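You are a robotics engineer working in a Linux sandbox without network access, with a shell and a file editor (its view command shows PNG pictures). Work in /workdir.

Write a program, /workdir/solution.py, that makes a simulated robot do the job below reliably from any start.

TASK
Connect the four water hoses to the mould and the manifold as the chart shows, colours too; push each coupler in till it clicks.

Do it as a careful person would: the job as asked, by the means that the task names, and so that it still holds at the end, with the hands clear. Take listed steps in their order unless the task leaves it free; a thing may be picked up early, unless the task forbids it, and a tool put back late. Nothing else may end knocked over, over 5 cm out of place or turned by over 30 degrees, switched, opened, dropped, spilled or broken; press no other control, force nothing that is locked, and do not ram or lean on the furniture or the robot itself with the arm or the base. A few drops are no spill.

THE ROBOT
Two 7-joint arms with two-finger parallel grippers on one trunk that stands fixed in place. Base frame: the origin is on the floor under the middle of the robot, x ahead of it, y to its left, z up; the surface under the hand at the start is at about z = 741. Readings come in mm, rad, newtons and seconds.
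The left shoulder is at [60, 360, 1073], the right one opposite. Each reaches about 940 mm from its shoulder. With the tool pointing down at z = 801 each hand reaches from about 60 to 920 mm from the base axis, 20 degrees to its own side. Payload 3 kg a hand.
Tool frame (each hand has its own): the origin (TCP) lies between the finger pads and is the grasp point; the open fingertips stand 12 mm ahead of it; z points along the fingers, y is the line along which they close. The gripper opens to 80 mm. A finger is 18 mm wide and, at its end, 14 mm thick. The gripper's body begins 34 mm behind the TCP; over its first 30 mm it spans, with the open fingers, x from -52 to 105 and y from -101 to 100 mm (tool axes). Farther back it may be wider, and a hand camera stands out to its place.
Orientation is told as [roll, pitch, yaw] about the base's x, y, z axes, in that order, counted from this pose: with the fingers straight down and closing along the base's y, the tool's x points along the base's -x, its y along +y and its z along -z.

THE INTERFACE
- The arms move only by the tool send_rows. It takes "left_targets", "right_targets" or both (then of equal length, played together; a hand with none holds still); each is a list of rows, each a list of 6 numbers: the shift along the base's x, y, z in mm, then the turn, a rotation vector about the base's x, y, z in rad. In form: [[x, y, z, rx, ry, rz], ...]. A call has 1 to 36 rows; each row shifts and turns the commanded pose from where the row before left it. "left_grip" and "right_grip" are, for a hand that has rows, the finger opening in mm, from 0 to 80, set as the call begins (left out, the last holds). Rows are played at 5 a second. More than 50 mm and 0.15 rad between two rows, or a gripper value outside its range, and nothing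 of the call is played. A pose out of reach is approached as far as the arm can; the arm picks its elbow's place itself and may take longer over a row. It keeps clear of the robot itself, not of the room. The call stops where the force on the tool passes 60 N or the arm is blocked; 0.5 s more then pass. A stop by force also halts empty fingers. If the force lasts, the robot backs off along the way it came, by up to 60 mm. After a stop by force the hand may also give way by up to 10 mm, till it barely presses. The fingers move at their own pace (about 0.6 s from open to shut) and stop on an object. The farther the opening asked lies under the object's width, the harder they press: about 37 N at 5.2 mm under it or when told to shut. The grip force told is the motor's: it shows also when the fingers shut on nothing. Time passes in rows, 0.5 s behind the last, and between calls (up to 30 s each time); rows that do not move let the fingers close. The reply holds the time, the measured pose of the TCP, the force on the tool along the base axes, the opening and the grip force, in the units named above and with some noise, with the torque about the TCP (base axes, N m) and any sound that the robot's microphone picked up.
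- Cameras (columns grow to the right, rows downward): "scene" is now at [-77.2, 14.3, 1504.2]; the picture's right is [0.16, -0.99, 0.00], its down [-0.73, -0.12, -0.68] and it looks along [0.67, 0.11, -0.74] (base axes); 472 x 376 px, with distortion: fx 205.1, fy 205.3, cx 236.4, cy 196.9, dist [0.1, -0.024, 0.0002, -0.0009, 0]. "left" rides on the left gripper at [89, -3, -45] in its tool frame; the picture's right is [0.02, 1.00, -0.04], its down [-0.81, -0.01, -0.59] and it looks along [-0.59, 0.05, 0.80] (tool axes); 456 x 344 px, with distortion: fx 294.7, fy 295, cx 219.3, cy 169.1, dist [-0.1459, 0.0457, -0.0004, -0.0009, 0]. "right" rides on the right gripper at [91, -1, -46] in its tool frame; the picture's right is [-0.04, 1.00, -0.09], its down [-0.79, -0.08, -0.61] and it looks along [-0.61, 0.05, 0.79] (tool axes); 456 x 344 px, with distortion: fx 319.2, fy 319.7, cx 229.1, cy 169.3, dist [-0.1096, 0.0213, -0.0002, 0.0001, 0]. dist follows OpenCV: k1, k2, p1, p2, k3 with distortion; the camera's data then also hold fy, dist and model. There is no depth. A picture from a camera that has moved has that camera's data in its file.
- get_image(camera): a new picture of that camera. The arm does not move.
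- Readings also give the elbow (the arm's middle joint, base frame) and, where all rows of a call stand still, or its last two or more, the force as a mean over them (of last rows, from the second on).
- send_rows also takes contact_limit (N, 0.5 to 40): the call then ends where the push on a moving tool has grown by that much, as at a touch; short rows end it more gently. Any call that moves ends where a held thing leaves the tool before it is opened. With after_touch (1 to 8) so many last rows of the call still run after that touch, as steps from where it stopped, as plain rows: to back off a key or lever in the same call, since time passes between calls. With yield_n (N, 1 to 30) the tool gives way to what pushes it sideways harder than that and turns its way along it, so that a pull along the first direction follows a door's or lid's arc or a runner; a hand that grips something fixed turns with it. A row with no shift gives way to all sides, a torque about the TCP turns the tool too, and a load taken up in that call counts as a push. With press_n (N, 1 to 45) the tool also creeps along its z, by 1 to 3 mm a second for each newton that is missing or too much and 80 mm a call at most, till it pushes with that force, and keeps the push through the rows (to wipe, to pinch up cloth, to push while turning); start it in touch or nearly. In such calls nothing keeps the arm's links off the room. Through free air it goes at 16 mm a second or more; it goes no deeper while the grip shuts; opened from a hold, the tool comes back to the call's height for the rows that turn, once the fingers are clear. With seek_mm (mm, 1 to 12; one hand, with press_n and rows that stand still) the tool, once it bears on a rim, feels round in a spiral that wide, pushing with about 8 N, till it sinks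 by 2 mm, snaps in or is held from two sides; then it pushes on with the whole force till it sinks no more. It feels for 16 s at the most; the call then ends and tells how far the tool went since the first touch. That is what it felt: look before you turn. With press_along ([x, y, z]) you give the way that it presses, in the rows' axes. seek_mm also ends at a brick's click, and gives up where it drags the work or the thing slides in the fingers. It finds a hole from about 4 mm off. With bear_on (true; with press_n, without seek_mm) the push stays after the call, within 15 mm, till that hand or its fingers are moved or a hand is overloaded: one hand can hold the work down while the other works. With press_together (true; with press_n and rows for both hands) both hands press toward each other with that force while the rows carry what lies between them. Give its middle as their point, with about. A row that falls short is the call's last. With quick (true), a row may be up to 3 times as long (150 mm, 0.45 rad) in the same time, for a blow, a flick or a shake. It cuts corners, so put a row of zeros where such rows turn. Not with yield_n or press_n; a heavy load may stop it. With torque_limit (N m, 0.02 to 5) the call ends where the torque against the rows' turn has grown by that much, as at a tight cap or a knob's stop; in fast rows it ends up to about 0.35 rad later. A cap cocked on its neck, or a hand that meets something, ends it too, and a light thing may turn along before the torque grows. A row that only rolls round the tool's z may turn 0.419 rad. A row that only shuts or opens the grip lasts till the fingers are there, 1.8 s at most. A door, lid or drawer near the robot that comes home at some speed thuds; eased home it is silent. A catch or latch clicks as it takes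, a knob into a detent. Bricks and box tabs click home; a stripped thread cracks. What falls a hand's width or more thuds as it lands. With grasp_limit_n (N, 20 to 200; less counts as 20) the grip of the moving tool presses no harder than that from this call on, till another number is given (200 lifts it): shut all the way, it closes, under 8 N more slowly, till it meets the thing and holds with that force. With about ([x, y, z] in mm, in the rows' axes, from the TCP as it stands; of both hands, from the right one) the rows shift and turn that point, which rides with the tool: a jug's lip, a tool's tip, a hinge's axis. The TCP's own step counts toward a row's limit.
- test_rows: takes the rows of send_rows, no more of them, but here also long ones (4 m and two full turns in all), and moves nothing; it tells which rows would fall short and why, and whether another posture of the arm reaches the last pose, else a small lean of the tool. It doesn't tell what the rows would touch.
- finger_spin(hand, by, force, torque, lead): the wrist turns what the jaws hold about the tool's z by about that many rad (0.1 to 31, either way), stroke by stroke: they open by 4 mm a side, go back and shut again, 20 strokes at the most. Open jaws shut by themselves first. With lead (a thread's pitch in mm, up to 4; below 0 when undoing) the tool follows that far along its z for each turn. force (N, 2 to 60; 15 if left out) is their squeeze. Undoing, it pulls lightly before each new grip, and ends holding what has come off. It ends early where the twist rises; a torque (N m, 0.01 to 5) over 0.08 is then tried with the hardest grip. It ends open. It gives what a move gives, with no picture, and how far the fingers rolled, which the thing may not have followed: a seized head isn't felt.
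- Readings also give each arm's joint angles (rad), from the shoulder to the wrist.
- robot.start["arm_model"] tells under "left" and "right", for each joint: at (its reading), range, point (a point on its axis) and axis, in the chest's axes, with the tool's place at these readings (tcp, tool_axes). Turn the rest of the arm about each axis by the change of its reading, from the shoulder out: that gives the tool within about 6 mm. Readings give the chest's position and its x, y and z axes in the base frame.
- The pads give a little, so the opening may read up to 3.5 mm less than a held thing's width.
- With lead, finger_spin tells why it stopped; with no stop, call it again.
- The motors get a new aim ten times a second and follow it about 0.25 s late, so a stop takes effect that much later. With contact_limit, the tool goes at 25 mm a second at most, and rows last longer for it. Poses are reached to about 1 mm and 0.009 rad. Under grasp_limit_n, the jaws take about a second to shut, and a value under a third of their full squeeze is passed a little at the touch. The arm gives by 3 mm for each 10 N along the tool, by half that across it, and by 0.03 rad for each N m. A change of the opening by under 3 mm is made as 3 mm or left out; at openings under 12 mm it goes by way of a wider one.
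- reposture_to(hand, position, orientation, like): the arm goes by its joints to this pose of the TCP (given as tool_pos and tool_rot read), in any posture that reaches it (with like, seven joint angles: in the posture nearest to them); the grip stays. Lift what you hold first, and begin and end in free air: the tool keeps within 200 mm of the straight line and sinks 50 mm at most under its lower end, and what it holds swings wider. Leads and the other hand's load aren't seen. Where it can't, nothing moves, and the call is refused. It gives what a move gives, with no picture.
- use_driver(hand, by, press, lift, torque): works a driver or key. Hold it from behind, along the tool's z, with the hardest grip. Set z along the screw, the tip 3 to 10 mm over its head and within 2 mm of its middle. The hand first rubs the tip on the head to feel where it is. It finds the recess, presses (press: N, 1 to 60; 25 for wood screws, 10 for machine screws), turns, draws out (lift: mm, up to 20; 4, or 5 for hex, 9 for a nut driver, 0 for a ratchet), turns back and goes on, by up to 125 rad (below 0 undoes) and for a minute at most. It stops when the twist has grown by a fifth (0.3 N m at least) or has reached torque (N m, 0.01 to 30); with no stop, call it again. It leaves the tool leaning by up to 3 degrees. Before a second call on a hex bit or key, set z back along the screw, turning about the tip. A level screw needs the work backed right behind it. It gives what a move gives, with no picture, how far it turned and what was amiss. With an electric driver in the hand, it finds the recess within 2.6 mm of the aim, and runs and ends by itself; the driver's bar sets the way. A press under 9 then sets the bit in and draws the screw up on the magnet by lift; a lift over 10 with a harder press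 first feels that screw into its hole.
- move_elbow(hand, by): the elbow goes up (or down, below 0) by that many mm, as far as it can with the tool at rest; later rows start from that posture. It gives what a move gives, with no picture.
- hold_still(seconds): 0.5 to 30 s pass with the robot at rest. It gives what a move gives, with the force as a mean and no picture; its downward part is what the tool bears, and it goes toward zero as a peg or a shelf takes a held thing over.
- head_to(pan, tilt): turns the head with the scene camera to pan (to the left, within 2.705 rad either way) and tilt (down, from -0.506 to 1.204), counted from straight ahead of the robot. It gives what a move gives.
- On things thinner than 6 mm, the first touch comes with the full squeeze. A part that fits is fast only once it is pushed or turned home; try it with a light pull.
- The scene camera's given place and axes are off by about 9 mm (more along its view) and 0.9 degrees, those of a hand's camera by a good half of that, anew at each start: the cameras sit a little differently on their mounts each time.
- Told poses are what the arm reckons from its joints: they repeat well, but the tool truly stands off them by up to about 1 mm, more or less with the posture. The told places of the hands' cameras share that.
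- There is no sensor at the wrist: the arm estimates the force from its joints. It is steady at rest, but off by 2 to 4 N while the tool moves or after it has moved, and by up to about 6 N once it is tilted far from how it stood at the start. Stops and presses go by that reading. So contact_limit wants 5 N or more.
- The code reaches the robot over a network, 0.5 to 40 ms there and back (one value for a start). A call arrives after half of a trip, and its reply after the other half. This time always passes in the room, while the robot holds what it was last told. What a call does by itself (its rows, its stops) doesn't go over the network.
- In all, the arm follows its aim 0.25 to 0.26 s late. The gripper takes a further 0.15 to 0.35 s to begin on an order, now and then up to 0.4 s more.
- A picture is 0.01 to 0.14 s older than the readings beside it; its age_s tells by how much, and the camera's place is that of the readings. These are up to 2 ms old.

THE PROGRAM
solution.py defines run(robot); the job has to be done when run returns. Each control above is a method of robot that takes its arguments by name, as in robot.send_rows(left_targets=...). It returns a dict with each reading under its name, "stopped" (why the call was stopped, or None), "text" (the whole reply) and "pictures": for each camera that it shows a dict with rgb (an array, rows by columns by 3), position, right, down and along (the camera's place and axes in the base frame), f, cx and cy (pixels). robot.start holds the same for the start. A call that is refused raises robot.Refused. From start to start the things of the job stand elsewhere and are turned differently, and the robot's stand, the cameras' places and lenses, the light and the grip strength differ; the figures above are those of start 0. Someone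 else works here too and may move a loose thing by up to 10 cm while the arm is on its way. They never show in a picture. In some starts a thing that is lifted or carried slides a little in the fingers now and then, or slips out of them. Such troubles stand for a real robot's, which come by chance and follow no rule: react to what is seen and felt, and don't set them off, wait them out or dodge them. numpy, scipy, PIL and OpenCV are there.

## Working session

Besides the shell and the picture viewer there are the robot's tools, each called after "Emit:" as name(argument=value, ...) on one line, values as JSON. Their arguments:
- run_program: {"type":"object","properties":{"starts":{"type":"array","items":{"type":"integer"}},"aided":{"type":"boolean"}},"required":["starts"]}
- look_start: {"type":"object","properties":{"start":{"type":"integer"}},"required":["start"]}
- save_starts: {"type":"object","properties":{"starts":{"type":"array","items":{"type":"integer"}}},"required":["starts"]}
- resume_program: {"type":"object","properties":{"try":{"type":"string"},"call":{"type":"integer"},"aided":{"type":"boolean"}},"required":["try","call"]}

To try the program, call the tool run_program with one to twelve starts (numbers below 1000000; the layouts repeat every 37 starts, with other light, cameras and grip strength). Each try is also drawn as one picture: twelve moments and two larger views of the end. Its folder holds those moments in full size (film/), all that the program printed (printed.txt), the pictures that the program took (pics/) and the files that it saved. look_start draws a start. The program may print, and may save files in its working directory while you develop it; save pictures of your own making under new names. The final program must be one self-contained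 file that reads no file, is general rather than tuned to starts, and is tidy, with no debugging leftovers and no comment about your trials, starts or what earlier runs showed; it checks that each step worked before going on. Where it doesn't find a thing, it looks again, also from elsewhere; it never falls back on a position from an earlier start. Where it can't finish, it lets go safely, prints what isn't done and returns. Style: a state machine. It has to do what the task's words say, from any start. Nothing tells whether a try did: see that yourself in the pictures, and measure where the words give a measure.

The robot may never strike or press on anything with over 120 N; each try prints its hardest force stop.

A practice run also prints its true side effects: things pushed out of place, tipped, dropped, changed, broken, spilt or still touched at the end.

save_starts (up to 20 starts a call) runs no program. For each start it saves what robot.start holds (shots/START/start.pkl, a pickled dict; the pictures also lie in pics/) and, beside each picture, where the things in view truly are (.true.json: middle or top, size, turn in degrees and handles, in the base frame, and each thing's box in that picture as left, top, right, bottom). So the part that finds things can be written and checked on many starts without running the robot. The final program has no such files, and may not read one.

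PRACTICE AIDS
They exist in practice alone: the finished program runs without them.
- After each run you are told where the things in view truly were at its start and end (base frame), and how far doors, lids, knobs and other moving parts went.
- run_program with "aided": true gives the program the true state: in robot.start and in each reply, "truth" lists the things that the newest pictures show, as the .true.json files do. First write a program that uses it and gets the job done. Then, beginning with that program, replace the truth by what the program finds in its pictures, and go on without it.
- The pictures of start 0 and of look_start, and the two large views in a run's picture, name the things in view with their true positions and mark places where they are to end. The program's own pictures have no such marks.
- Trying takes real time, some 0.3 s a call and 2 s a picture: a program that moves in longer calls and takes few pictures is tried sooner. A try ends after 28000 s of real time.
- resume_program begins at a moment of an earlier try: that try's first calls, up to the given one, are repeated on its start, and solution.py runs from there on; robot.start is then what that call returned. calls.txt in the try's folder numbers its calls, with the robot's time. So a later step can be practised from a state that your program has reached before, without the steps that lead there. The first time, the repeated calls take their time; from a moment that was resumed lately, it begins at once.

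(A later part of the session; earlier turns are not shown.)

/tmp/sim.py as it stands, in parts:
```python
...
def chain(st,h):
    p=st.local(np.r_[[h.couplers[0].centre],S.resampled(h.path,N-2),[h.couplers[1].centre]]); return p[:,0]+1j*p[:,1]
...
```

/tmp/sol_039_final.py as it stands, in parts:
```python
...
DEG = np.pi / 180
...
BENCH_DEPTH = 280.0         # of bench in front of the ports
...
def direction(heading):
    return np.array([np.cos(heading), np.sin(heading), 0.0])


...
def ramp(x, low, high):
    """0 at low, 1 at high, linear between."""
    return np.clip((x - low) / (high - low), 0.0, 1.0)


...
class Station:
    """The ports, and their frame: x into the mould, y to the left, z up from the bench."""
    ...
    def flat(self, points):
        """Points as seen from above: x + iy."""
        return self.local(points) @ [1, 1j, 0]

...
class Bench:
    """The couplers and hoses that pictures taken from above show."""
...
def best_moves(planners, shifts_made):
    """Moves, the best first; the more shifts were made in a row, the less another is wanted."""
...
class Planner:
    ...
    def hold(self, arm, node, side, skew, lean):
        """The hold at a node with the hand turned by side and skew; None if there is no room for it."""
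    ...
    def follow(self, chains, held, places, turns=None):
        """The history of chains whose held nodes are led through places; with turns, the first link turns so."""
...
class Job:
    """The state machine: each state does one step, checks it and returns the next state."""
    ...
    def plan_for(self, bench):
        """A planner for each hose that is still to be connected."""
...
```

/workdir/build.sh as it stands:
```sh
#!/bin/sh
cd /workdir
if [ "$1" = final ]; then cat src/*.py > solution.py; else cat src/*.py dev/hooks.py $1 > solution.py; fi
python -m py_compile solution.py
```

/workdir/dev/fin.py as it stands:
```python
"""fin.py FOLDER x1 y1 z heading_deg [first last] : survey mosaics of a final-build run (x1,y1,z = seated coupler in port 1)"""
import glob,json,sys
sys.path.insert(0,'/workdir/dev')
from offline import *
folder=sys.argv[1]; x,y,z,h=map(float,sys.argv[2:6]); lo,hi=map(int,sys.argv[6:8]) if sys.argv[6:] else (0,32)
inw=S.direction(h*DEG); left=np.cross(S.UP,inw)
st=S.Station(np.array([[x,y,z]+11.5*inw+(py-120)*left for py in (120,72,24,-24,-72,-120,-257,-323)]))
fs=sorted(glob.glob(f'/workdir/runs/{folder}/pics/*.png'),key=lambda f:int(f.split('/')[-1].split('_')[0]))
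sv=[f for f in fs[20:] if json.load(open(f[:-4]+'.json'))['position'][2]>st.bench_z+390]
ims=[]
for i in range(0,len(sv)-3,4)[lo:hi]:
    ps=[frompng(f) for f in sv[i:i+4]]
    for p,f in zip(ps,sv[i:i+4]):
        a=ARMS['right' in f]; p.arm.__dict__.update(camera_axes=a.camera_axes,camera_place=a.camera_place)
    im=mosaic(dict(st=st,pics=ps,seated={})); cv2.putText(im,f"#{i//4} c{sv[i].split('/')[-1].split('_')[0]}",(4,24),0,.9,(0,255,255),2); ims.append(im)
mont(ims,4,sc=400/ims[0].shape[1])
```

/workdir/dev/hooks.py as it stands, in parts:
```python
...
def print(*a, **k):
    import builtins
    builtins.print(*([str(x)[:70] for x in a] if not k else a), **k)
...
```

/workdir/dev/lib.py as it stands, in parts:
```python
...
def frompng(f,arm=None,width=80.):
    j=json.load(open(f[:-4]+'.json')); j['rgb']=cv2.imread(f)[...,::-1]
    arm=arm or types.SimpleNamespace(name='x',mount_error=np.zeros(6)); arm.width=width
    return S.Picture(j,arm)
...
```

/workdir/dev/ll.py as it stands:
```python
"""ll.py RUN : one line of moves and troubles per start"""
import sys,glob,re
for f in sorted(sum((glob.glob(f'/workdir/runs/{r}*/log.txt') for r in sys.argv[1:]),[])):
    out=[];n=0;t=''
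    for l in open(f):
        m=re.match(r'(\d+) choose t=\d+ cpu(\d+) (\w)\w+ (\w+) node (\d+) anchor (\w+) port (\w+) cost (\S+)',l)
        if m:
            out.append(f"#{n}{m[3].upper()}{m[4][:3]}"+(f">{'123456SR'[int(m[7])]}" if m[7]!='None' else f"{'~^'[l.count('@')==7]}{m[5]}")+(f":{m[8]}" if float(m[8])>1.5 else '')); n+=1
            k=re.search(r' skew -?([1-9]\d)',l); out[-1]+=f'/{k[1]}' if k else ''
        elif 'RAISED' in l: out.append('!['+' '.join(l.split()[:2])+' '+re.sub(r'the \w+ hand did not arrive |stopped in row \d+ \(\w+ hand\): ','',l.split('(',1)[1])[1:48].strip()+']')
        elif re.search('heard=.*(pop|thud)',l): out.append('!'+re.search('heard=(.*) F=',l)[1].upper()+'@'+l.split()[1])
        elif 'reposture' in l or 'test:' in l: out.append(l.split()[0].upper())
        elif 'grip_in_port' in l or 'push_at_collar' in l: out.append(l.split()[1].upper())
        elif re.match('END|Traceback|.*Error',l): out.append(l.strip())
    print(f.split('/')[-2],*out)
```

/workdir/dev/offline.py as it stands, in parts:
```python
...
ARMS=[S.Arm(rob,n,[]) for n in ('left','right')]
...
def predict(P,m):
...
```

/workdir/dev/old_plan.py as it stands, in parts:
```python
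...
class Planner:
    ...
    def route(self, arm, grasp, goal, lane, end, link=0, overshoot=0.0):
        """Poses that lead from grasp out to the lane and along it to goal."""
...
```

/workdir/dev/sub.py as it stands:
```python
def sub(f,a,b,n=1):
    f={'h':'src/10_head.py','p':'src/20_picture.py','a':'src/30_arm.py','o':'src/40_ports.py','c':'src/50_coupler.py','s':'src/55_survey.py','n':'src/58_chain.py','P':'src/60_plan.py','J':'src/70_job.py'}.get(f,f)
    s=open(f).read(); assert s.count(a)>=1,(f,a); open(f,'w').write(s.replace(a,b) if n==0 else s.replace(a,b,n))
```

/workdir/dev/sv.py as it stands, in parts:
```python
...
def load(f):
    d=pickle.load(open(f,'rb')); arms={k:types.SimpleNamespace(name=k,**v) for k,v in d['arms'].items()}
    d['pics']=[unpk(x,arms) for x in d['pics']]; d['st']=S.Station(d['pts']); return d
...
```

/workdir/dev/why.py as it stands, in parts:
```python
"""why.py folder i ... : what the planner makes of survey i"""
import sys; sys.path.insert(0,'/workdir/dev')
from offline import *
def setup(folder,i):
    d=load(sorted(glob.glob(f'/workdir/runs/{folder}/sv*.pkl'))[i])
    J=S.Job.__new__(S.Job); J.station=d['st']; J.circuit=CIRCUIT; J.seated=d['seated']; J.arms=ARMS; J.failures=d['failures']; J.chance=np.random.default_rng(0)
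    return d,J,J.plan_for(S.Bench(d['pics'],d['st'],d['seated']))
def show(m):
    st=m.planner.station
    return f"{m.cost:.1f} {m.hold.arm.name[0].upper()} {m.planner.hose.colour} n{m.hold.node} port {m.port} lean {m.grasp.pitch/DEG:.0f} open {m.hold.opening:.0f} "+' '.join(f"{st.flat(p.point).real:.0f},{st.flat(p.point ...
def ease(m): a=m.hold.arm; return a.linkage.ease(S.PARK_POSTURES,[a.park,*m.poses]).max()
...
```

```bash
cd /workdir && ./build.sh final && cmp solution.py /tmp/sol_039_final.py && python dev/ll.py 040
```

```text
040_start108 #0Rred>R:2.2 #1Rblu>4:3.5 #2Rred~3 #3Rred>6 #4Rblu>S #5Rbla^7 #6Rbla>5 #7Lbla>2 #8Lbla^7 #9Lbla>3 #10Lbla>1 END moves 11 setbacks 0 seated 8
040_start358 #0Lblu~8:2.2 #1Rblu~3:2.2/25 #2Rblu>S #3Lblu>4 #4Rred>R #5Lred>6 #6Rbla^7 #7Lbla>5 #8Lbla>2 #9Lbla^7 #10Lbla>3 #11Lbla>1 END moves 12 setbacks 0 seated 8
040_start407 #0Lblu~12:2.0 #1Rred>R #2Lred>6 ![156 carry (fell short)') [-91.3 -75.4  53.4]] #3Rred~2 #4Lred>6 #5Lblu>4:1.9 #6Rblu~2:1.6 #7Rblu>S #8Rbla^7 #9Lbla>5 #10Lbla~0 #11Lbla>2 ![517 carry (the held thing left the tool; the commanded po] #12Lbla>2 #13Lbla^7 #14Lbla>3 #15Lbla>1 END moves 16 setbacks 2 seated 8
040_start72 #0Lblu~10:2.0 ![76 rake (the force on the tool changed by as much as wa] #1Lblu~5:2.1 #2Lblu~8:3.1 #3Lblu~14:3.3/25 #4Rblu>S:1.8 #5Lbla^7 #6Lblu>4 ![294 carry (the held thing left the tool; the commanded po] #7Rblu~2:2.0 #8Lblu>4 #9Rred~0 #10Rred>R #11Lred>6 #12Rbla^7 #13Lbla>5 ![578 carry (the held thing left the tool; the commanded po] #14Lbla~14 #15Lbla>5:1.6 #16Lbla>2 #17Lbla>3 #18Lbla>1 END moves 19 setbacks 3 seated 8
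```

```bash
cd /workdir && for f in runs/02[0-4]* runs/032* runs/034* runs/040*; do grep -B4 "RAISED.*left the tool" $f/log.txt 2>/dev/null | grep -v "ease\|RAISED" | sed "s/^/$(basename $f | sed 's/_start/_/') /" | cut -c1-175; done; grep -B4 "fell short" runs/040_start407/log.txt | cut -c1-200;  grep -B3 "rake RAISED" runs/040_start72/log.txt | cut -c1-220; awk '$1>=150 && $1<=160' runs/040_start407/joints.txt
```

```text
020_52 494 choose t=948 cpu1 right black node 0 anchor None port 4 cost 0.5 lean 25 skew 0 route [-115   39]@-11 [-130   39]@-11 [-190   28]@-0 [-130  -72]@-0
020_52     fit bla[-111.2   37.7    8.5] h-11.3 r0.0 ro0 s1.000 -> bla[-110.3   37.3    7.5] h-11.4 r-0.2 ro1 s0.993 q0.91
020_52 497 take_coupler t=966 cpu0 w 18.6
020_52     call 511 stopped=the held thing left the tool heard=None F=[3.0, -0.7, -2.5] at [-114.9   38.4   53.7] w=0.0
021_41 158 choose t=254 cpu0 left blue node 0 anchor 6 port 3 cost 0.4 lean 25 skew 0 route [-150   55]@64 [-149   59]@64 [-130  -24]@0 [-130  -24]@0
021_41     fit blu[-150.4   57.3    8.5] h64.5 r0.0 ro0 s1.000 -> blu[-148.5   57.2    7.5] h66.4 r-1.2 ro-0 s0.991 q0.85
021_41 161 take_coupler t=268 cpu1 w 18.8
021_41     call 173 stopped=the held thing left the tool heard=None F=[1.4, 0.5, -1.1] at [-150.    56.7   79. ] w=0.0
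021_41 --
021_41 458 choose t=845 cpu0 left black node 0 anchor 4 port 1 cost 0.4 lean 25 skew 0 route [-184  101]@72 [-183  105]@72 [-130   72]@0 [-130   72]@0
021_41     fit bla[-185.3  102.8    8.5] h72.0 r0.0 ro0 s1.000 -> bla[-183.8  103.3    8.8] h72.8 r0.0 ro-2 s0.990 q0.91
021_41 461 take_coupler t=858 cpu0 w 18.8
021_41     call 472 stopped=the held thing left the tool heard=None F=[3.2, 0.5, -2.4] at [-182.9  100.8   58.5] w=0.0
023_171 235 choose t=456 cpu1 right red node 0 anchor 7 port None cost 1.6 lean 25 skew 50 route [-173 -163]@-5 [-175 -160]@-5 [-183 -110]@-75 [-191  -59]@-61
023_171     fit red[-179.6 -157.6    8.5] h124.7 r0.0 ro0 s1.000 -> red[-178.6 -159.5    8.3] h128.2 r-6.7 ro-0 s0.985 q0.90
023_171 238 take_coupler t=475 cpu1 w 31.3
023_171     call 255 stopped=the held thing left the tool heard=None F=[-1.4, -0.4, -0.3] at [-181.6 -121.8   94.7] w=22.3
040_407 501 choose t=901 cpu0 left black node 0 anchor 4 port 1 cost 0.4 lean 25 skew 0 route [-161  111]@67 [-160  115]@67 [-130   72]@0 [-130   72]@0
040_407     fit bla[-160.   114.     8.5] h67.3 r0.0 ro0 s1.000 -> bla[-159.7  115.2    6.5] h67.8 r-0.2 ro0 s1.006 q0.90
040_407 504 take_coupler t=917 cpu0 w 18.8
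040_407     call 518 stopped=the held thing left the tool heard=None F=[-2.1, -0.7, 0.4] at [-161.7  110.1   34.5] w=0.0
040_72 279 choose t=570 cpu0 left blue node 0 anchor 6 port 3 cost 1.0 lean 25 skew 0 route [-121   76]@70 [-130   79]@70 [-130  -24]@0 [-130  -24]@0
040_72     fit blu[-121.6   75.9    8.5] h70.0 r0.0 ro0 s1.000 -> blu[-120.7   76.5    8.8] h72.8 r-1.1 ro1 s0.987 q0.87
040_72 282 take_coupler t=586 cpu0 w 18.7
040_72     call 295 stopped=the held thing left the tool heard=None F=[-0.1, -0.3, 0.8] at [-121.2   75.6   54.2] w=0.0
040_72 --
040_72 564 choose t=1114 cpu1 left black node 0 anchor None port 4 cost 0.6 lean 25 skew 0 route [-155   13]@-42 [-152   10]@-42 [-250   28]@-21 [-130  -72]@-0
040_72     fit bla[-153.     8.6    8.5] h-42.5 r0.0 ro0 s1.000 -> bla[-152.1    7.7    9.5] h-41.2 r0.1 ro-1 s0.986 q0.92
040_72 567 take_coupler t=1132 cpu0 w 18.7
040_72     call 580 stopped=the held thing left the tool heard=None F=[0.9, -1.2, 1.0] at [-152.8   10.2   86. ] w=0.0
    ease -0.20 0.50 0.51 0.07
138 choose t=232 cpu0 left red node 0 anchor 7 port 5 cost 0.8 lean 25 skew 0 route [-91 -76]@45 [-130  -73]@45 [-130 -120]@0 [-130 -120]@0
    fit red[-88.8 -72.    8.5] h44.8 r0.0 ro0 s1.000 -> red[-89.2 -72.4   6.9] h42.8 r-5.9 ro-1 s1.010 q0.92
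141 take_coupler t=251 cpu0 w 18.9
156 carry RAISED Setback('the left hand did not arrive (fell short)') [-91.3 -75.4  53.4]
    ease -0.71 0.42 0.34 0.23
73 choose t=102 cpu6 left blue node 10 anchor None port None cost 2.0 lean -28 skew 0 route [-68 163]@180 [-130  163]@180
    call 80 stopped=the force on the tool changed by as much as was asked heard=None F=[0.3, 0.4, 4.8] at [-68.2 162.9  22.9] w=0.0
76 rake RAISED Setback("the left hand did not arrive (stopped in row 17 (left hand): the force on the tool changed by as much as was asked; the commanded pose now lies on the row's line, as far along as the tool got)") [
150 send l -0.375 1.073 1.04 1.885 -1.511 1.131 -0.974 | 605.9 72.1 781.9 | -1.1 -1.4 0.8 | 29.3
151 send l -0.353 1.121 1.005 1.862 -1.557 1.115 -0.955 | 605.8 72.3 756.0 | -2.8 2.5 5.9 | 28.7
152 send l -0.353 1.121 1.005 1.862 -1.557 1.115 -0.955 | 605.8 72.3 756.0 | -2.5 2.2 8.5 | 28.7
153 send l -0.353 1.121 1.005 1.861 -1.555 1.112 -0.958 | 606.2 71.9 756.0 | -3.2 4.5 12.9 | 29.8
154 send l -0.353 1.121 1.004 1.861 -1.553 1.112 -0.958 | 606.2 71.9 756.0 | -3.4 4.5 15.1 | 29.8
155 send l -0.349 1.121 1.004 1.857 -1.552 1.115 -0.953 | 606.5 71.6 755.9 | -3.4 3.9 17.0 | 28.6
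156 send l -0.347 1.121 1.002 1.859 -1.553 1.115 -0.951 | 606.0 71.6 755.9 | -4.4 5.9 20.5 | 18.9
157 send l -0.333 1.031 1.031 1.89 -1.541 1.192 -0.894 | 606.8 71.6 793.5 | -1.2 -0.7 -1.8 | 18.8
158 send l -0.333 1.031 1.031 1.89 -1.541 1.192 -0.894 | 606.8 71.6 793.5 | -1.3 -0.7 -1.3 | 29.8
159 send l -0.375 0.976 1.1 1.916 -1.485 1.225 -0.929 | 606.3 70.9 833.3 | -1.3 -0.6 -1.4 | 29.8
160 send l -0.375 0.976 1.1 1.916 -1.485 1.225 -0.929 | 606.3 70.8 833.2 | -1.3 -0.6 -1.3 | 79.9
```

```bash
cd /workdir && python - <<'EOF'
import pickle,numpy as np
R=[x for x in pickle.load(open('/tmp/hang.pkl','rb')) if x['colour']!='black']
rows=[]
for x in R:
    h=x['hist']; e=h[-1,-1]-h[-1,0]; r=x['real'][-1]
    chord=np.abs(h[:,-1]-h[:,0])
    rows.append((-h[-1,-1].real,abs(e.imag),-r.real,abs(r-h[-1,-1]),chord.min(),-h.real.min(),x['folder'],x['colour']))
rows.sort(reverse=True)
print(len(rows), [sum(r[0]>d for r in rows) for d in (180,200,220,230,240,260)])
for r in rows[:48]: print('pred depth %.0f lat %.0f | real depth %.0f err %.0f | minchord %.0f maxdepth %.0f'%r[:6],*r[6:])
EOF
python dev/fin.py 033_start36 735 283 797 6 0 4
```

```text
118 [np.int64(43), np.int64(31), np.int64(16), np.int64(5), np.int64(2), np.int64(0)]
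pred depth 252 lat 329 | real depth 253 err 15 | minchord 352 maxdepth 315 022_start86 red
pred depth 247 lat 239 | real depth 453 err 330 | minchord 262 maxdepth 344 032_start31 red
pred depth 234 lat 343 | real depth 237 err 10 | minchord 395 maxdepth 276 032_start62 red
pred depth 233 lat 232 | real depth 270 err 66 | minchord 217 maxdepth 341 023_start54 red
pred depth 233 lat 228 | real depth 454 err 327 | minchord 207 maxdepth 343 022_start74 blue
pred depth 229 lat 322 | real depth 239 err 38 | minchord 337 maxdepth 300 022_start75 red
pred depth 229 lat 354 | real depth 241 err 32 | minchord 403 maxdepth 233 022_start83 blue
pred depth 228 lat 362 | real depth 213 err 25 | minchord 409 maxdepth 228 022_start96 red
pred depth 228 lat 213 | real depth 228 err 1 | minchord 230 maxdepth 342 032_start68 red
pred depth 225 lat 331 | real depth 243 err 18 | minchord 375 maxdepth 308 024_start82 red
pred depth 225 lat 214 | real depth 211 err 49 | minchord 114 maxdepth 393 023_start81 red
pred depth 225 lat 360 | real depth 236 err 41 | minchord 406 maxdepth 269 023_start47 red
pred depth 222 lat 334 | real depth 236 err 14 | minchord 371 maxdepth 311 024_start45 red
pred depth 221 lat 335 | real depth 235 err 14 | minchord 372 maxdepth 311 023_start45 red
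pred depth 221 lat 335 | real depth 231 err 36 | minchord 348 maxdepth 287 020_start49 red
pred depth 221 lat 342 | real depth 233 err 14 | minchord 384 maxdepth 262 023_start50 red
pred depth 219 lat 348 | real depth 166 err 55 | minchord 370 maxdepth 268 021_start51 red
pred depth 219 lat 337 | real depth 167 err 58 | minchord 348 maxdepth 300 024_start171 red
pred depth 218 lat 348 | real depth 219 err 31 | minchord 360 maxdepth 278 021_start39 red
pred depth 216 lat 344 | real depth 250 err 41 | minchord 383 maxdepth 270 034_start36 red
pred depth 215 lat 345 | real depth 238 err 33 | minchord 384 maxdepth 267 022_start90 red
pred depth 213 lat 358 | real depth 261 err 67 | minchord 395 maxdepth 241 023_start111 blue
pred depth 212 lat 192 | real depth 210 err 45 | minchord 154 maxdepth 343 023_start42 red
pred depth 209 lat 327 | real depth 206 err 26 | minchord 342 maxdepth 327 021_start40 red
pred depth 209 lat 346 | real depth 221 err 18 | minchord 385 maxdepth 271 020_start16 red
pred depth 209 lat 252 | real depth 175 err 95 | minchord 195 maxdepth 323 023_start171 red
pred depth 208 lat 329 | real depth 223 err 18 | minchord 341 maxdepth 284 021_start48 red
pred depth 208 lat 337 | real depth 220 err 36 | minchord 346 maxdepth 285 020_start37 blue
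pred depth 205 lat 347 | real depth 213 err 11 | minchord 381 maxdepth 248 034_start34 red
pred depth 203 lat 365 | real depth 154 err 49 | minchord 397 maxdepth 266 022_start134 red
pred depth 201 lat 354 | real depth 222 err 31 | minchord 387 maxdepth 258 034_start71 blue
pred depth 199 lat 171 | real depth 161 err 70 | minchord 84 maxdepth 344 032_start25 red
pred depth 199 lat 242 | real depth 268 err 92 | minchord 243 maxdepth 326 023_start132 red
pred depth 197 lat 359 | real depth 244 err 65 | minchord 388 maxdepth 238 024_start41 red
pred depth 195 lat 358 | real depth 201 err 16 | minchord 387 maxdepth 235 022_start95 red
pred depth 194 lat 319 | real depth 192 err 32 | minchord 323 maxdepth 303 021_start59 red
pred depth 194 lat 350 | real depth 247 err 66 | minchord 378 maxdepth 256 021_start41 red
pred depth 194 lat 347 | real depth 228 err 44 | minchord 375 maxdepth 258 024_start78 red
pred depth 193 lat 367 | real depth 151 err 43 | minchord 396 maxdepth 223 020_start60 red
pred depth 191 lat 363 | real depth 173 err 19 | minchord 388 maxdepth 281 021_start94 blue
pred depth 189 lat 361 | real depth 139 err 54 | minchord 388 maxdepth 229 020_start57 blue
pred depth 187 lat 327 | real depth 189 err 11 | minchord 333 maxdepth 282 020_start52 red
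pred depth 186 lat 220 | real depth 218 err 32 | minchord 224 maxdepth 328 022_start90 blue
pred depth 174 lat 362 | real depth 182 err 26 | minchord 383 maxdepth 228 022_start92 blue
pred depth 171 lat 356 | real depth 164 err 16 | minchord 377 maxdepth 263 020_start44 red
pred depth 168 lat 348 | real depth 178 err 14 | minchord 364 maxdepth 258 021_start51 blue
pred depth 167 lat 309 | real depth 171 err 23 | minchord 309 maxdepth 318 020_start16 blue
pred depth 164 lat 355 | real depth 180 err 20 | minchord 371 maxdepth 236 024_start130 blue
```

View /workdir/v/m.png

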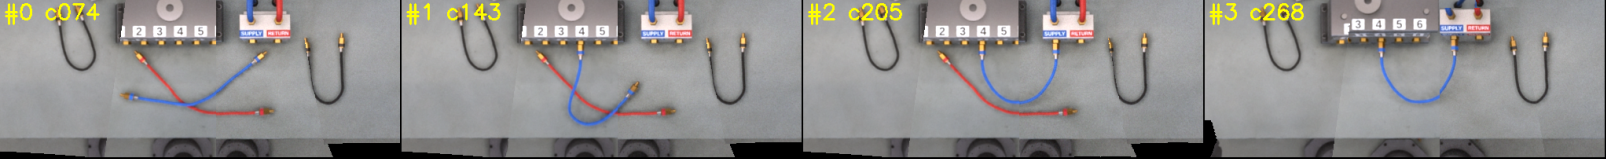

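```bash
cd /workdir && cat dev/sub.py | head -20; cat > dev/flop.py <<'EOF'
import sys; sys.path.insert(0,'/workdir/dev')
from why import *
import json
def final36():
    x,y,z,h=735,283,797,6
    inw=S.direction(h*DEG); left=np.cross(S.UP,inw)
    st=S.Station(np.array([[x,y,z]+11.5*inw+(py-120)*left for py in (120,72,24,-24,-72,-120,-257,-323)]))
    fs=sorted(glob.glob(f'/workdir/runs/033_start36/pics/*.png'),key=lambda f:int(f.split('/')[-1].split('_')[0]))
    sv=[f for f in fs[20:] if json.load(open(f[:-4]+'.json'))['position'][2]>st.bench_z+390][8:12]
    ps=[frompng(f) for f in sv]
    for p,f in zip(ps,sv):
        a=ARMS['right' in f]; p.arm.__dict__.update(camera_axes=a.camera_axes,camera_place=a.camera_place)
    J=S.Job.__new__(S.Job); J.station=st; J.circuit=CIRCUIT; J.seated={3:'blue',6:'blue'}; J.arms=ARMS; J.failures=[]; J.chance=np.random.default_rng(0)
    return J.plan_for(S.Bench(ps,st,J.seated))
def report(tag,Ps):
    for m in S.itertools.islice(S.best_moves(Ps,0),80):
        if ease(m)>=.15:
            r=predict(m.planner,m); print(tag,show(m),'| end',np.round(r[0]),'belly %.0f'%-r.real.min(),flush=True); break
report('033_36',final36())
for x in pickle.load(open('/tmp/hang.pkl','rb')):
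    h=x['hist']
    if -h[-1].real.min()>295 and -h[-1,-1].real>205: report(x['folder']+' %d'%x['i'],setup(x['folder'],x['i'])[2])
EOF
OMP_NUM_THREADS=1 python dev/flop.py; cd dev; python - <<'EOF'
from sub import sub
sub('P','''        of_ends = 5 * over_edge + into_ports + towed''','''        flopping = overhang[:, None] * ramp(depth[-1], BENCH_DEPTH - 80, BENCH_DEPTH - 45)
        of_ends = 5 * over_edge + 3 * flopping + into_ports + towed''')
EOF
cd ..; ./build.sh final; echo; OMP_NUM_THREADS=1 python dev/flop.py
```

```text
def sub(f,a,b,n=1):
    f={'h':'src/10_head.py','p':'src/20_picture.py','a':'src/30_arm.py','o':'src/40_ports.py','c':'src/50_coupler.py','s':'src/55_survey.py','n':'src/58_chain.py','P':'src/60_plan.py','J':'src/70_job.py'}.get(f,f)
    s=open(f).read(); assert s.count(a)>=1,(f,a); open(f,'w').write(s.replace(a,b) if n==0 else s.replace(a,b,n))
033_36 1.3 R red n14 port 7 lean 25 open 29 -200,-287@-81 -310,-291@-81 -310,-423@0 -130,-323@0 | end (-218-88j) belly 262

033_36 1.3 R red n14 port 7 lean 25 open 29 -200,-287@-81 -310,-291@-81 -310,-423@0 -130,-323@0 | end (-218-88j) belly 262Traceback (most recent call last):
  File "<stdin>", line 2, in <module>
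  File "/workdir/dev/sub.py", line 3, in sub
    s=open(f).read(); assert s.count(a)>=1,(f,a); open(f,'w').write(s.replace(a,b) if n==0 else s.replace(a,b,n))
      ~~~~^^^
FileNotFoundError: [Errno 2] No such file or directory: 'src/60_plan.py'
```

```bash
cd /workdir && cat > /tmp/f2.py <<'EOF'
import sys; sys.path.insert(0,'/workdir/dev')
src=open('/workdir/dev/flop.py').read().split("report('033_36'")[0]; exec(src)
Ps=final36(); m=next(S.best_moves(Ps,0)); P=m.planner; st=P.station
places=np.array([[P.chain[m.hold.node]]+[st.flat(p.point) for p in m.route[1:]]+[-11.5+1j*st.port_ys[m.port]]]); turns=np.array([[p.yaw-m.grasp.yaw for p in m.route+m.route[-1:]]])
h=P.follow((P.chain[::-1] if m.hold.node else P.chain)[None],np.array([0]),places,turns)[:,0]
R=pickle.load(open('/tmp/hang.pkl','rb'))+[dict(hist=h,real=np.array([-454+0j]),folder='033_36',colour='red',places=places[0],cost=m.cost)]
rows=[]
for x in R:
    h=x['hist']; belly=-h.real.min(1); end=-h[:,-1].real
    share=(h.real<-280).mean(1)
    f=S.ramp(belly,295,345)*S.ramp(end,170,235)
    k=f.argmax()
    rows.append((f.max(),belly[k],end[k],share[k],belly.max(),-x['real'][-1].real,abs(x['real'][-1]-h[-1,-1]),x['cost'],x['folder'],x['colour'],np.round(x['places'][1:3])))
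rows.sort(key=lambda r:-r[0])
for r in rows[:34]: print('f %.2f belly %.0f end %.0f share %.2f maxbelly %.0f | real depth %.0f err %.0f cost %.1f'%r[:8],*r[8:])
EOF
OMP_NUM_THREADS=1 python /tmp/f2.py
```

```text
f 0.98 belly 344 end 244 share 0.53 maxbelly 344 | real depth 453 err 330 cost 0.5 032_start31 red [-196.+64.j -130.-20.j]
f 0.90 belly 412 end 229 share 0.80 maxbelly 419 | real depth 130 err 124 cost 1.9 021_start59 black [-310. -3.j -310.-28.j]
f 0.87 belly 353 end 227 share 0.60 maxbelly 393 | real depth 211 err 49 cost 1.1 023_start81 red [-252.+195.j -190.-120.j]
f 0.81 belly 342 end 226 share 0.47 maxbelly 342 | real depth 228 err 1 cost 0.4 032_start68 red [-184.+39.j -130.-20.j]
f 0.72 belly 348 end 217 share 0.47 maxbelly 390 | real depth 454 err 251 cost 1.3 033_36 red [-310.-291.j -310.-423.j]
f 0.60 belly 341 end 212 share 0.47 maxbelly 341 | real depth 270 err 66 cost 3.0 023_start54 red [-235.+183.j -130. -20.j]
f 0.58 belly 343 end 209 share 0.47 maxbelly 343 | real depth 454 err 327 cost 0.8 022_start74 blue [-238.+229.j -130.+176.j]
f 0.51 belly 346 end 203 share 0.47 maxbelly 346 | real depth 169 err 9 cost 0.8 032_start68 black [-236.-196.j -250. +28.j]
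f 0.50 belly 381 end 203 share 0.67 maxbelly 385 | real depth 183 err 15 cost 0.6 034_start36 black [-179.-10.j -250.+28.j]
f 0.40 belly 315 end 249 share 0.47 maxbelly 315 | real depth 253 err 15 cost 0.4 022_start86 red [-235.-430.j -130.-322.j]
f 0.32 belly 343 end 192 share 0.47 maxbelly 343 | real depth 210 err 45 cost 0.8 023_start42 red [-239.+166.j -130. -20.j]
f 0.27 belly 316 end 212 share 0.33 maxbelly 316 | real depth 172 err 41 cost 6.5 023_start163 black [-130.+279.j -130.+224.j]
f 0.24 belly 317 end 206 share 0.33 maxbelly 317 | real depth 203 err 17 cost 0.5 024_start130 black [-130.+266.j -130. +24.j]
f 0.24 belly 326 end 195 share 0.40 maxbelly 326 | real depth 268 err 92 cost 0.5 023_start132 red [-130.+79.j -130.+80.j]
f 0.20 belly 315 end 202 share 0.33 maxbelly 315 | real depth 196 err 14 cost 0.5 023_start93 black [-151.+270.j -130.+224.j]
f 0.17 belly 327 end 187 share 0.47 maxbelly 327 | real depth 206 err 26 cost 0.4 021_start40 red [-210.-234.j -130.-324.j]
f 0.16 belly 311 end 202 share 0.40 maxbelly 311 | real depth 236 err 14 cost 0.5 024_start45 red [-191.-240.j -130.-323.j]
f 0.15 belly 311 end 201 share 0.40 maxbelly 311 | real depth 235 err 14 cost 0.5 023_start45 red [-191.-240.j -130.-323.j]
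f 0.15 belly 328 end 185 share 0.40 maxbelly 328 | real depth 218 err 32 cost 0.8 022_start90 blue [-130.-238.j -130.-457.j]
f 0.15 belly 340 end 181 share 0.40 maxbelly 344 | real depth 161 err 70 cost 1.1 032_start25 red [-209.+221.j -130. -20.j]
f 0.14 belly 308 end 206 share 0.33 maxbelly 308 | real depth 243 err 18 cost 0.5 024_start82 red [-191.-239.j -130.-323.j]
f 0.14 belly 313 end 195 share 0.33 maxbelly 313 | real depth 194 err 22 cost 0.5 020_start56 black [-130.+271.j -130.+224.j]
f 0.09 belly 312 end 187 share 0.27 maxbelly 312 | real depth 178 err 38 cost 0.6 021_start40 black [-130.+270.j -130. +24.j]
f 0.08 belly 311 end 187 share 0.27 maxbelly 311 | real depth 177 err 15 cost 0.6 023_start47 black [-130.+270.j -130.+124.j]
f 0.08 belly 300 end 227 share 0.33 maxbelly 300 | real depth 239 err 38 cost 0.4 022_start75 red [-130.-425.j -130.-422.j]
f 0.08 belly 311 end 187 share 0.27 maxbelly 311 | real depth 170 err 31 cost 0.5 023_start111 black [-130.+274.j -130.+124.j]
f 0.08 belly 311 end 187 share 0.27 maxbelly 311 | real depth 178 err 15 cost 0.5 022_start74 black [-130.+274.j -130.+124.j]
f 0.08 belly 311 end 187 share 0.27 maxbelly 311 | real depth 178 err 10 cost 0.5 022_start86 black [-130.+274.j -130.+124.j]
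f 0.08 belly 311 end 187 share 0.27 maxbelly 311 | real depth 173 err 24 cost 0.6 023_start54 black [-130.+275.j -130. +24.j]
f 0.08 belly 311 end 185 share 0.27 maxbelly 311 | real depth 172 err 29 cost 0.5 022_start75 black [-130.+270.j -130.+124.j]
f 0.08 belly 310 end 186 share 0.27 maxbelly 310 | real depth 176 err 14 cost 0.5 020_start37 black [-130.+267.j -130.+124.j]
f 0.08 belly 311 end 185 share 0.27 maxbelly 311 | real depth 175 err 10 cost 0.6 034_start71 black [-130.+270.j -130.+124.j]
f 0.07 belly 300 end 216 share 0.40 maxbelly 300 | real depth 167 err 58 cost 0.9 024_start171 red [-169.-332.j -250.-422.j]
f 0.07 belly 311 end 185 share 0.27 maxbelly 311 | real depth 174 err 13 cost 0.5 032_start62 black [-130.+273.j -130.+124.j]
```

```bash
cd /workdir && ./build.sh final && (OMP_NUM_THREADS=1 OUT=/tmp/a.png python dev/offline.py > /tmp/off_old.txt 2>&1 &) ; sleep 20; cd /workdir && PYTHONPATH=dev python - <<'EOF'
from sub import sub
sub('P','''        overhang = ramp(-history[-1].real.min(1), BENCH_DEPTH, BENCH_DEPTH + 100)
''','''        overhang = -history.real.min(2) - BENCH_DEPTH
        tipping = ramp(overhang, 35, 65)[..., None] * ramp(depth, BENCH_DEPTH - 100, BENCH_DEPTH - 60)
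        flipped_off = tipping.max(0) - tipping[0]       # by the weight of a bend that hangs over the edge
''')
sub('P','of_ends = 5 * over_edge + into_ports + towed','of_ends = 5 * over_edge + 2 * flipped_off + into_ports + towed')
sub('P','+ 2 * kink + overhang + crowding','+ 2 * kink + ramp(overhang[-1], 0, 100) + crowding')
sub('a','''        """Take out what is left between the tool's pose and its aim."""''','''        """Take out what is left between the tool's pose and its aim, unless it bears on something."""''')
sub('a','''            if np.linalg.norm(miss[:3]) < tolerance and np.linalg.norm(miss[3:]) < 0.012:
                break''','''            is_there = np.linalg.norm(miss[:3]) < tolerance and np.linalg.norm(miss[3:]) < 0.012
            if is_there or np.linalg.norm(self.force) > 8:
                break''')
EOF
./build.sh final; OMP_NUM_THREADS=1 OUT=/tmp/b.png timeout 540 python dev/offline.py > /tmp/off_new.txt 2>&1; wc -lw /tmp/off_old.txt /tmp/off_new.txt; diff <(cut -d' ' -f1,3- /tmp/off_old.txt | sed 's/:[0-9.]*//g') <(cut -d' ' -f1,3- /tmp/off_new.txt| sed 's/:[0-9.]*//g')
```

```text
  14  173 /tmp/off_old.txt
  13  162 /tmp/off_new.txt
  27  335 total
8,9c8,9
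< 7 Rblu~14 Rblu>S Lblu>4 Lred>6 Rred>R Rbla^7 Lbla>5 Lbla>2 Lbla^7 Lbla>3 Lbla>1
< 5 Rblu~0 Rblu>S Lblu>4 Lred>6 Rred>R Rbla^7 Lbla>5 Lbla>2 Lbla>3 Lbla>1
---
> 7 Rblu~14 Rblu>S Lblu>4 Lred~14 Rred>R Lred>6 Rbla^7 Lbla>5 Lbla>2 Lbla^7 Lbla>3 Lbla>1
> 5 Rblu~0 Rblu>S Lblu>4 Rred>R Lred>6 Rbla^7 Lbla>5 Lbla>2 Lbla>3 Lbla>1
14d13
< 13 Rblu>S Rblu>4 Rred>R Lred>6 Rbla^7 Lbla>5 Lbla>2 Lbla^7 Lbla>3 Lbla>1
```

```bash
cd /workdir && sed -i 's/if -h\[-1\].real.min()>295 and -h\[-1,-1\].real>205/if (S.ramp(-h.real.min(1),295,345)*S.ramp(-h[:,-1].real,170,235)).max()>.3/' dev/flop.py && OMP_NUM_THREADS=1 python dev/flop.py; python - <<'EOF'
import glob,re,numpy as np
F=[]
for f in glob.glob('/workdir/runs/0[234]*/log.txt'):
    for l in open(f):
        m=re.search(r'line_up t=.* F \[(.*?)\]',l)
        if m: F.append(np.linalg.norm([float(x) for x in m[1].split()]))
print(len(F),np.percentile(F,[50,90,99,100]))
EOF
```

```text
033_36 1.6 L red n3 port None lean 0 open 29 -103,28@200 -165,28@200 -190,81@239 -215,134@242 | end (-155+210j) belly 256
021_start59 6 2.4 L black n14 port None lean 25 open 29 -83,-156@6 -130,-156@6 -183,-133@-10 -237,-110@-36 | end (-158-10j) belly 348
022_start74 3 1.0 L blue n14 port 3 lean 25 open 29 -238,225@98 -238,229@98 -130,176@98 -130,-24@-0 | end (-217-331j) belly 237
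022_start86 3 0.4 R red n14 port 7 lean 25 open 29 -237,-426@-73 -235,-430@-73 -190,-422@-73 -130,-322@0 | end (-252+6j) belly 252
023_start42 3 0.9 R red n0 port 7 lean 25 open 29 -195,-249@-58 -193,-252@-58 -130,-424@-58 -130,-324@0 | end (-231+6j) belly 231
023_start54 1 3.2 L red n14 port 5 lean 25 open 29 -235,179@93 -310,183@93 -310,80@93 -130,-120@0 | end (-178-376j) belly 244
023_start81 4 0.8 L red n14 port None lean 25 open 29 -253,191@69 -235,195@69 -210,197@62 -184,199@60 | end (-233-220j) belly 274
032_start31 3 0.8 L red n0 port None lean 25 open 29 -198,61@239 -196,64@239 -164,107@250 -131,151@248 | end (-131+151j) belly 238
032_start68 2 0.5 L red n14 port 7 lean 25 open 29 -227,-326@-68 -225,-330@-68 -130,-323@-0 -130,-323@-0 | end (-194+15j) belly 198
032_start68 8 0.6 R black n14 port 4 lean 25 open 29 -238,-193@-61 -236,-196@-61 -130,-72@0 -130,-72@0 | end (-152+75j) belly 220
034_start36 6 0.7 L black n0 port 4 lean 25 open 29 -181,-7@-59 -179,-10@-59 -250,28@-29 -130,-72@-0 | end (-159+78j) belly 221
506 [2.09880885 3.41393564 5.28997961 6.7       ]
```

```bash
cd /workdir && pkill -f dev/offline.py; ./build.sh final && awk 'length>120' src/*.py | wc -l; grep -c "dev hooks" solution.py; cp solution.py /tmp/sol_041_final.py; python -c "print([s%37 for s in (517,512,481,488,498,503,486,493,516,482,492,504)])"
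```

```text
0
0
[36, 31, 0, 7, 17, 22, 5, 12, 35, 1, 11, 23]
```

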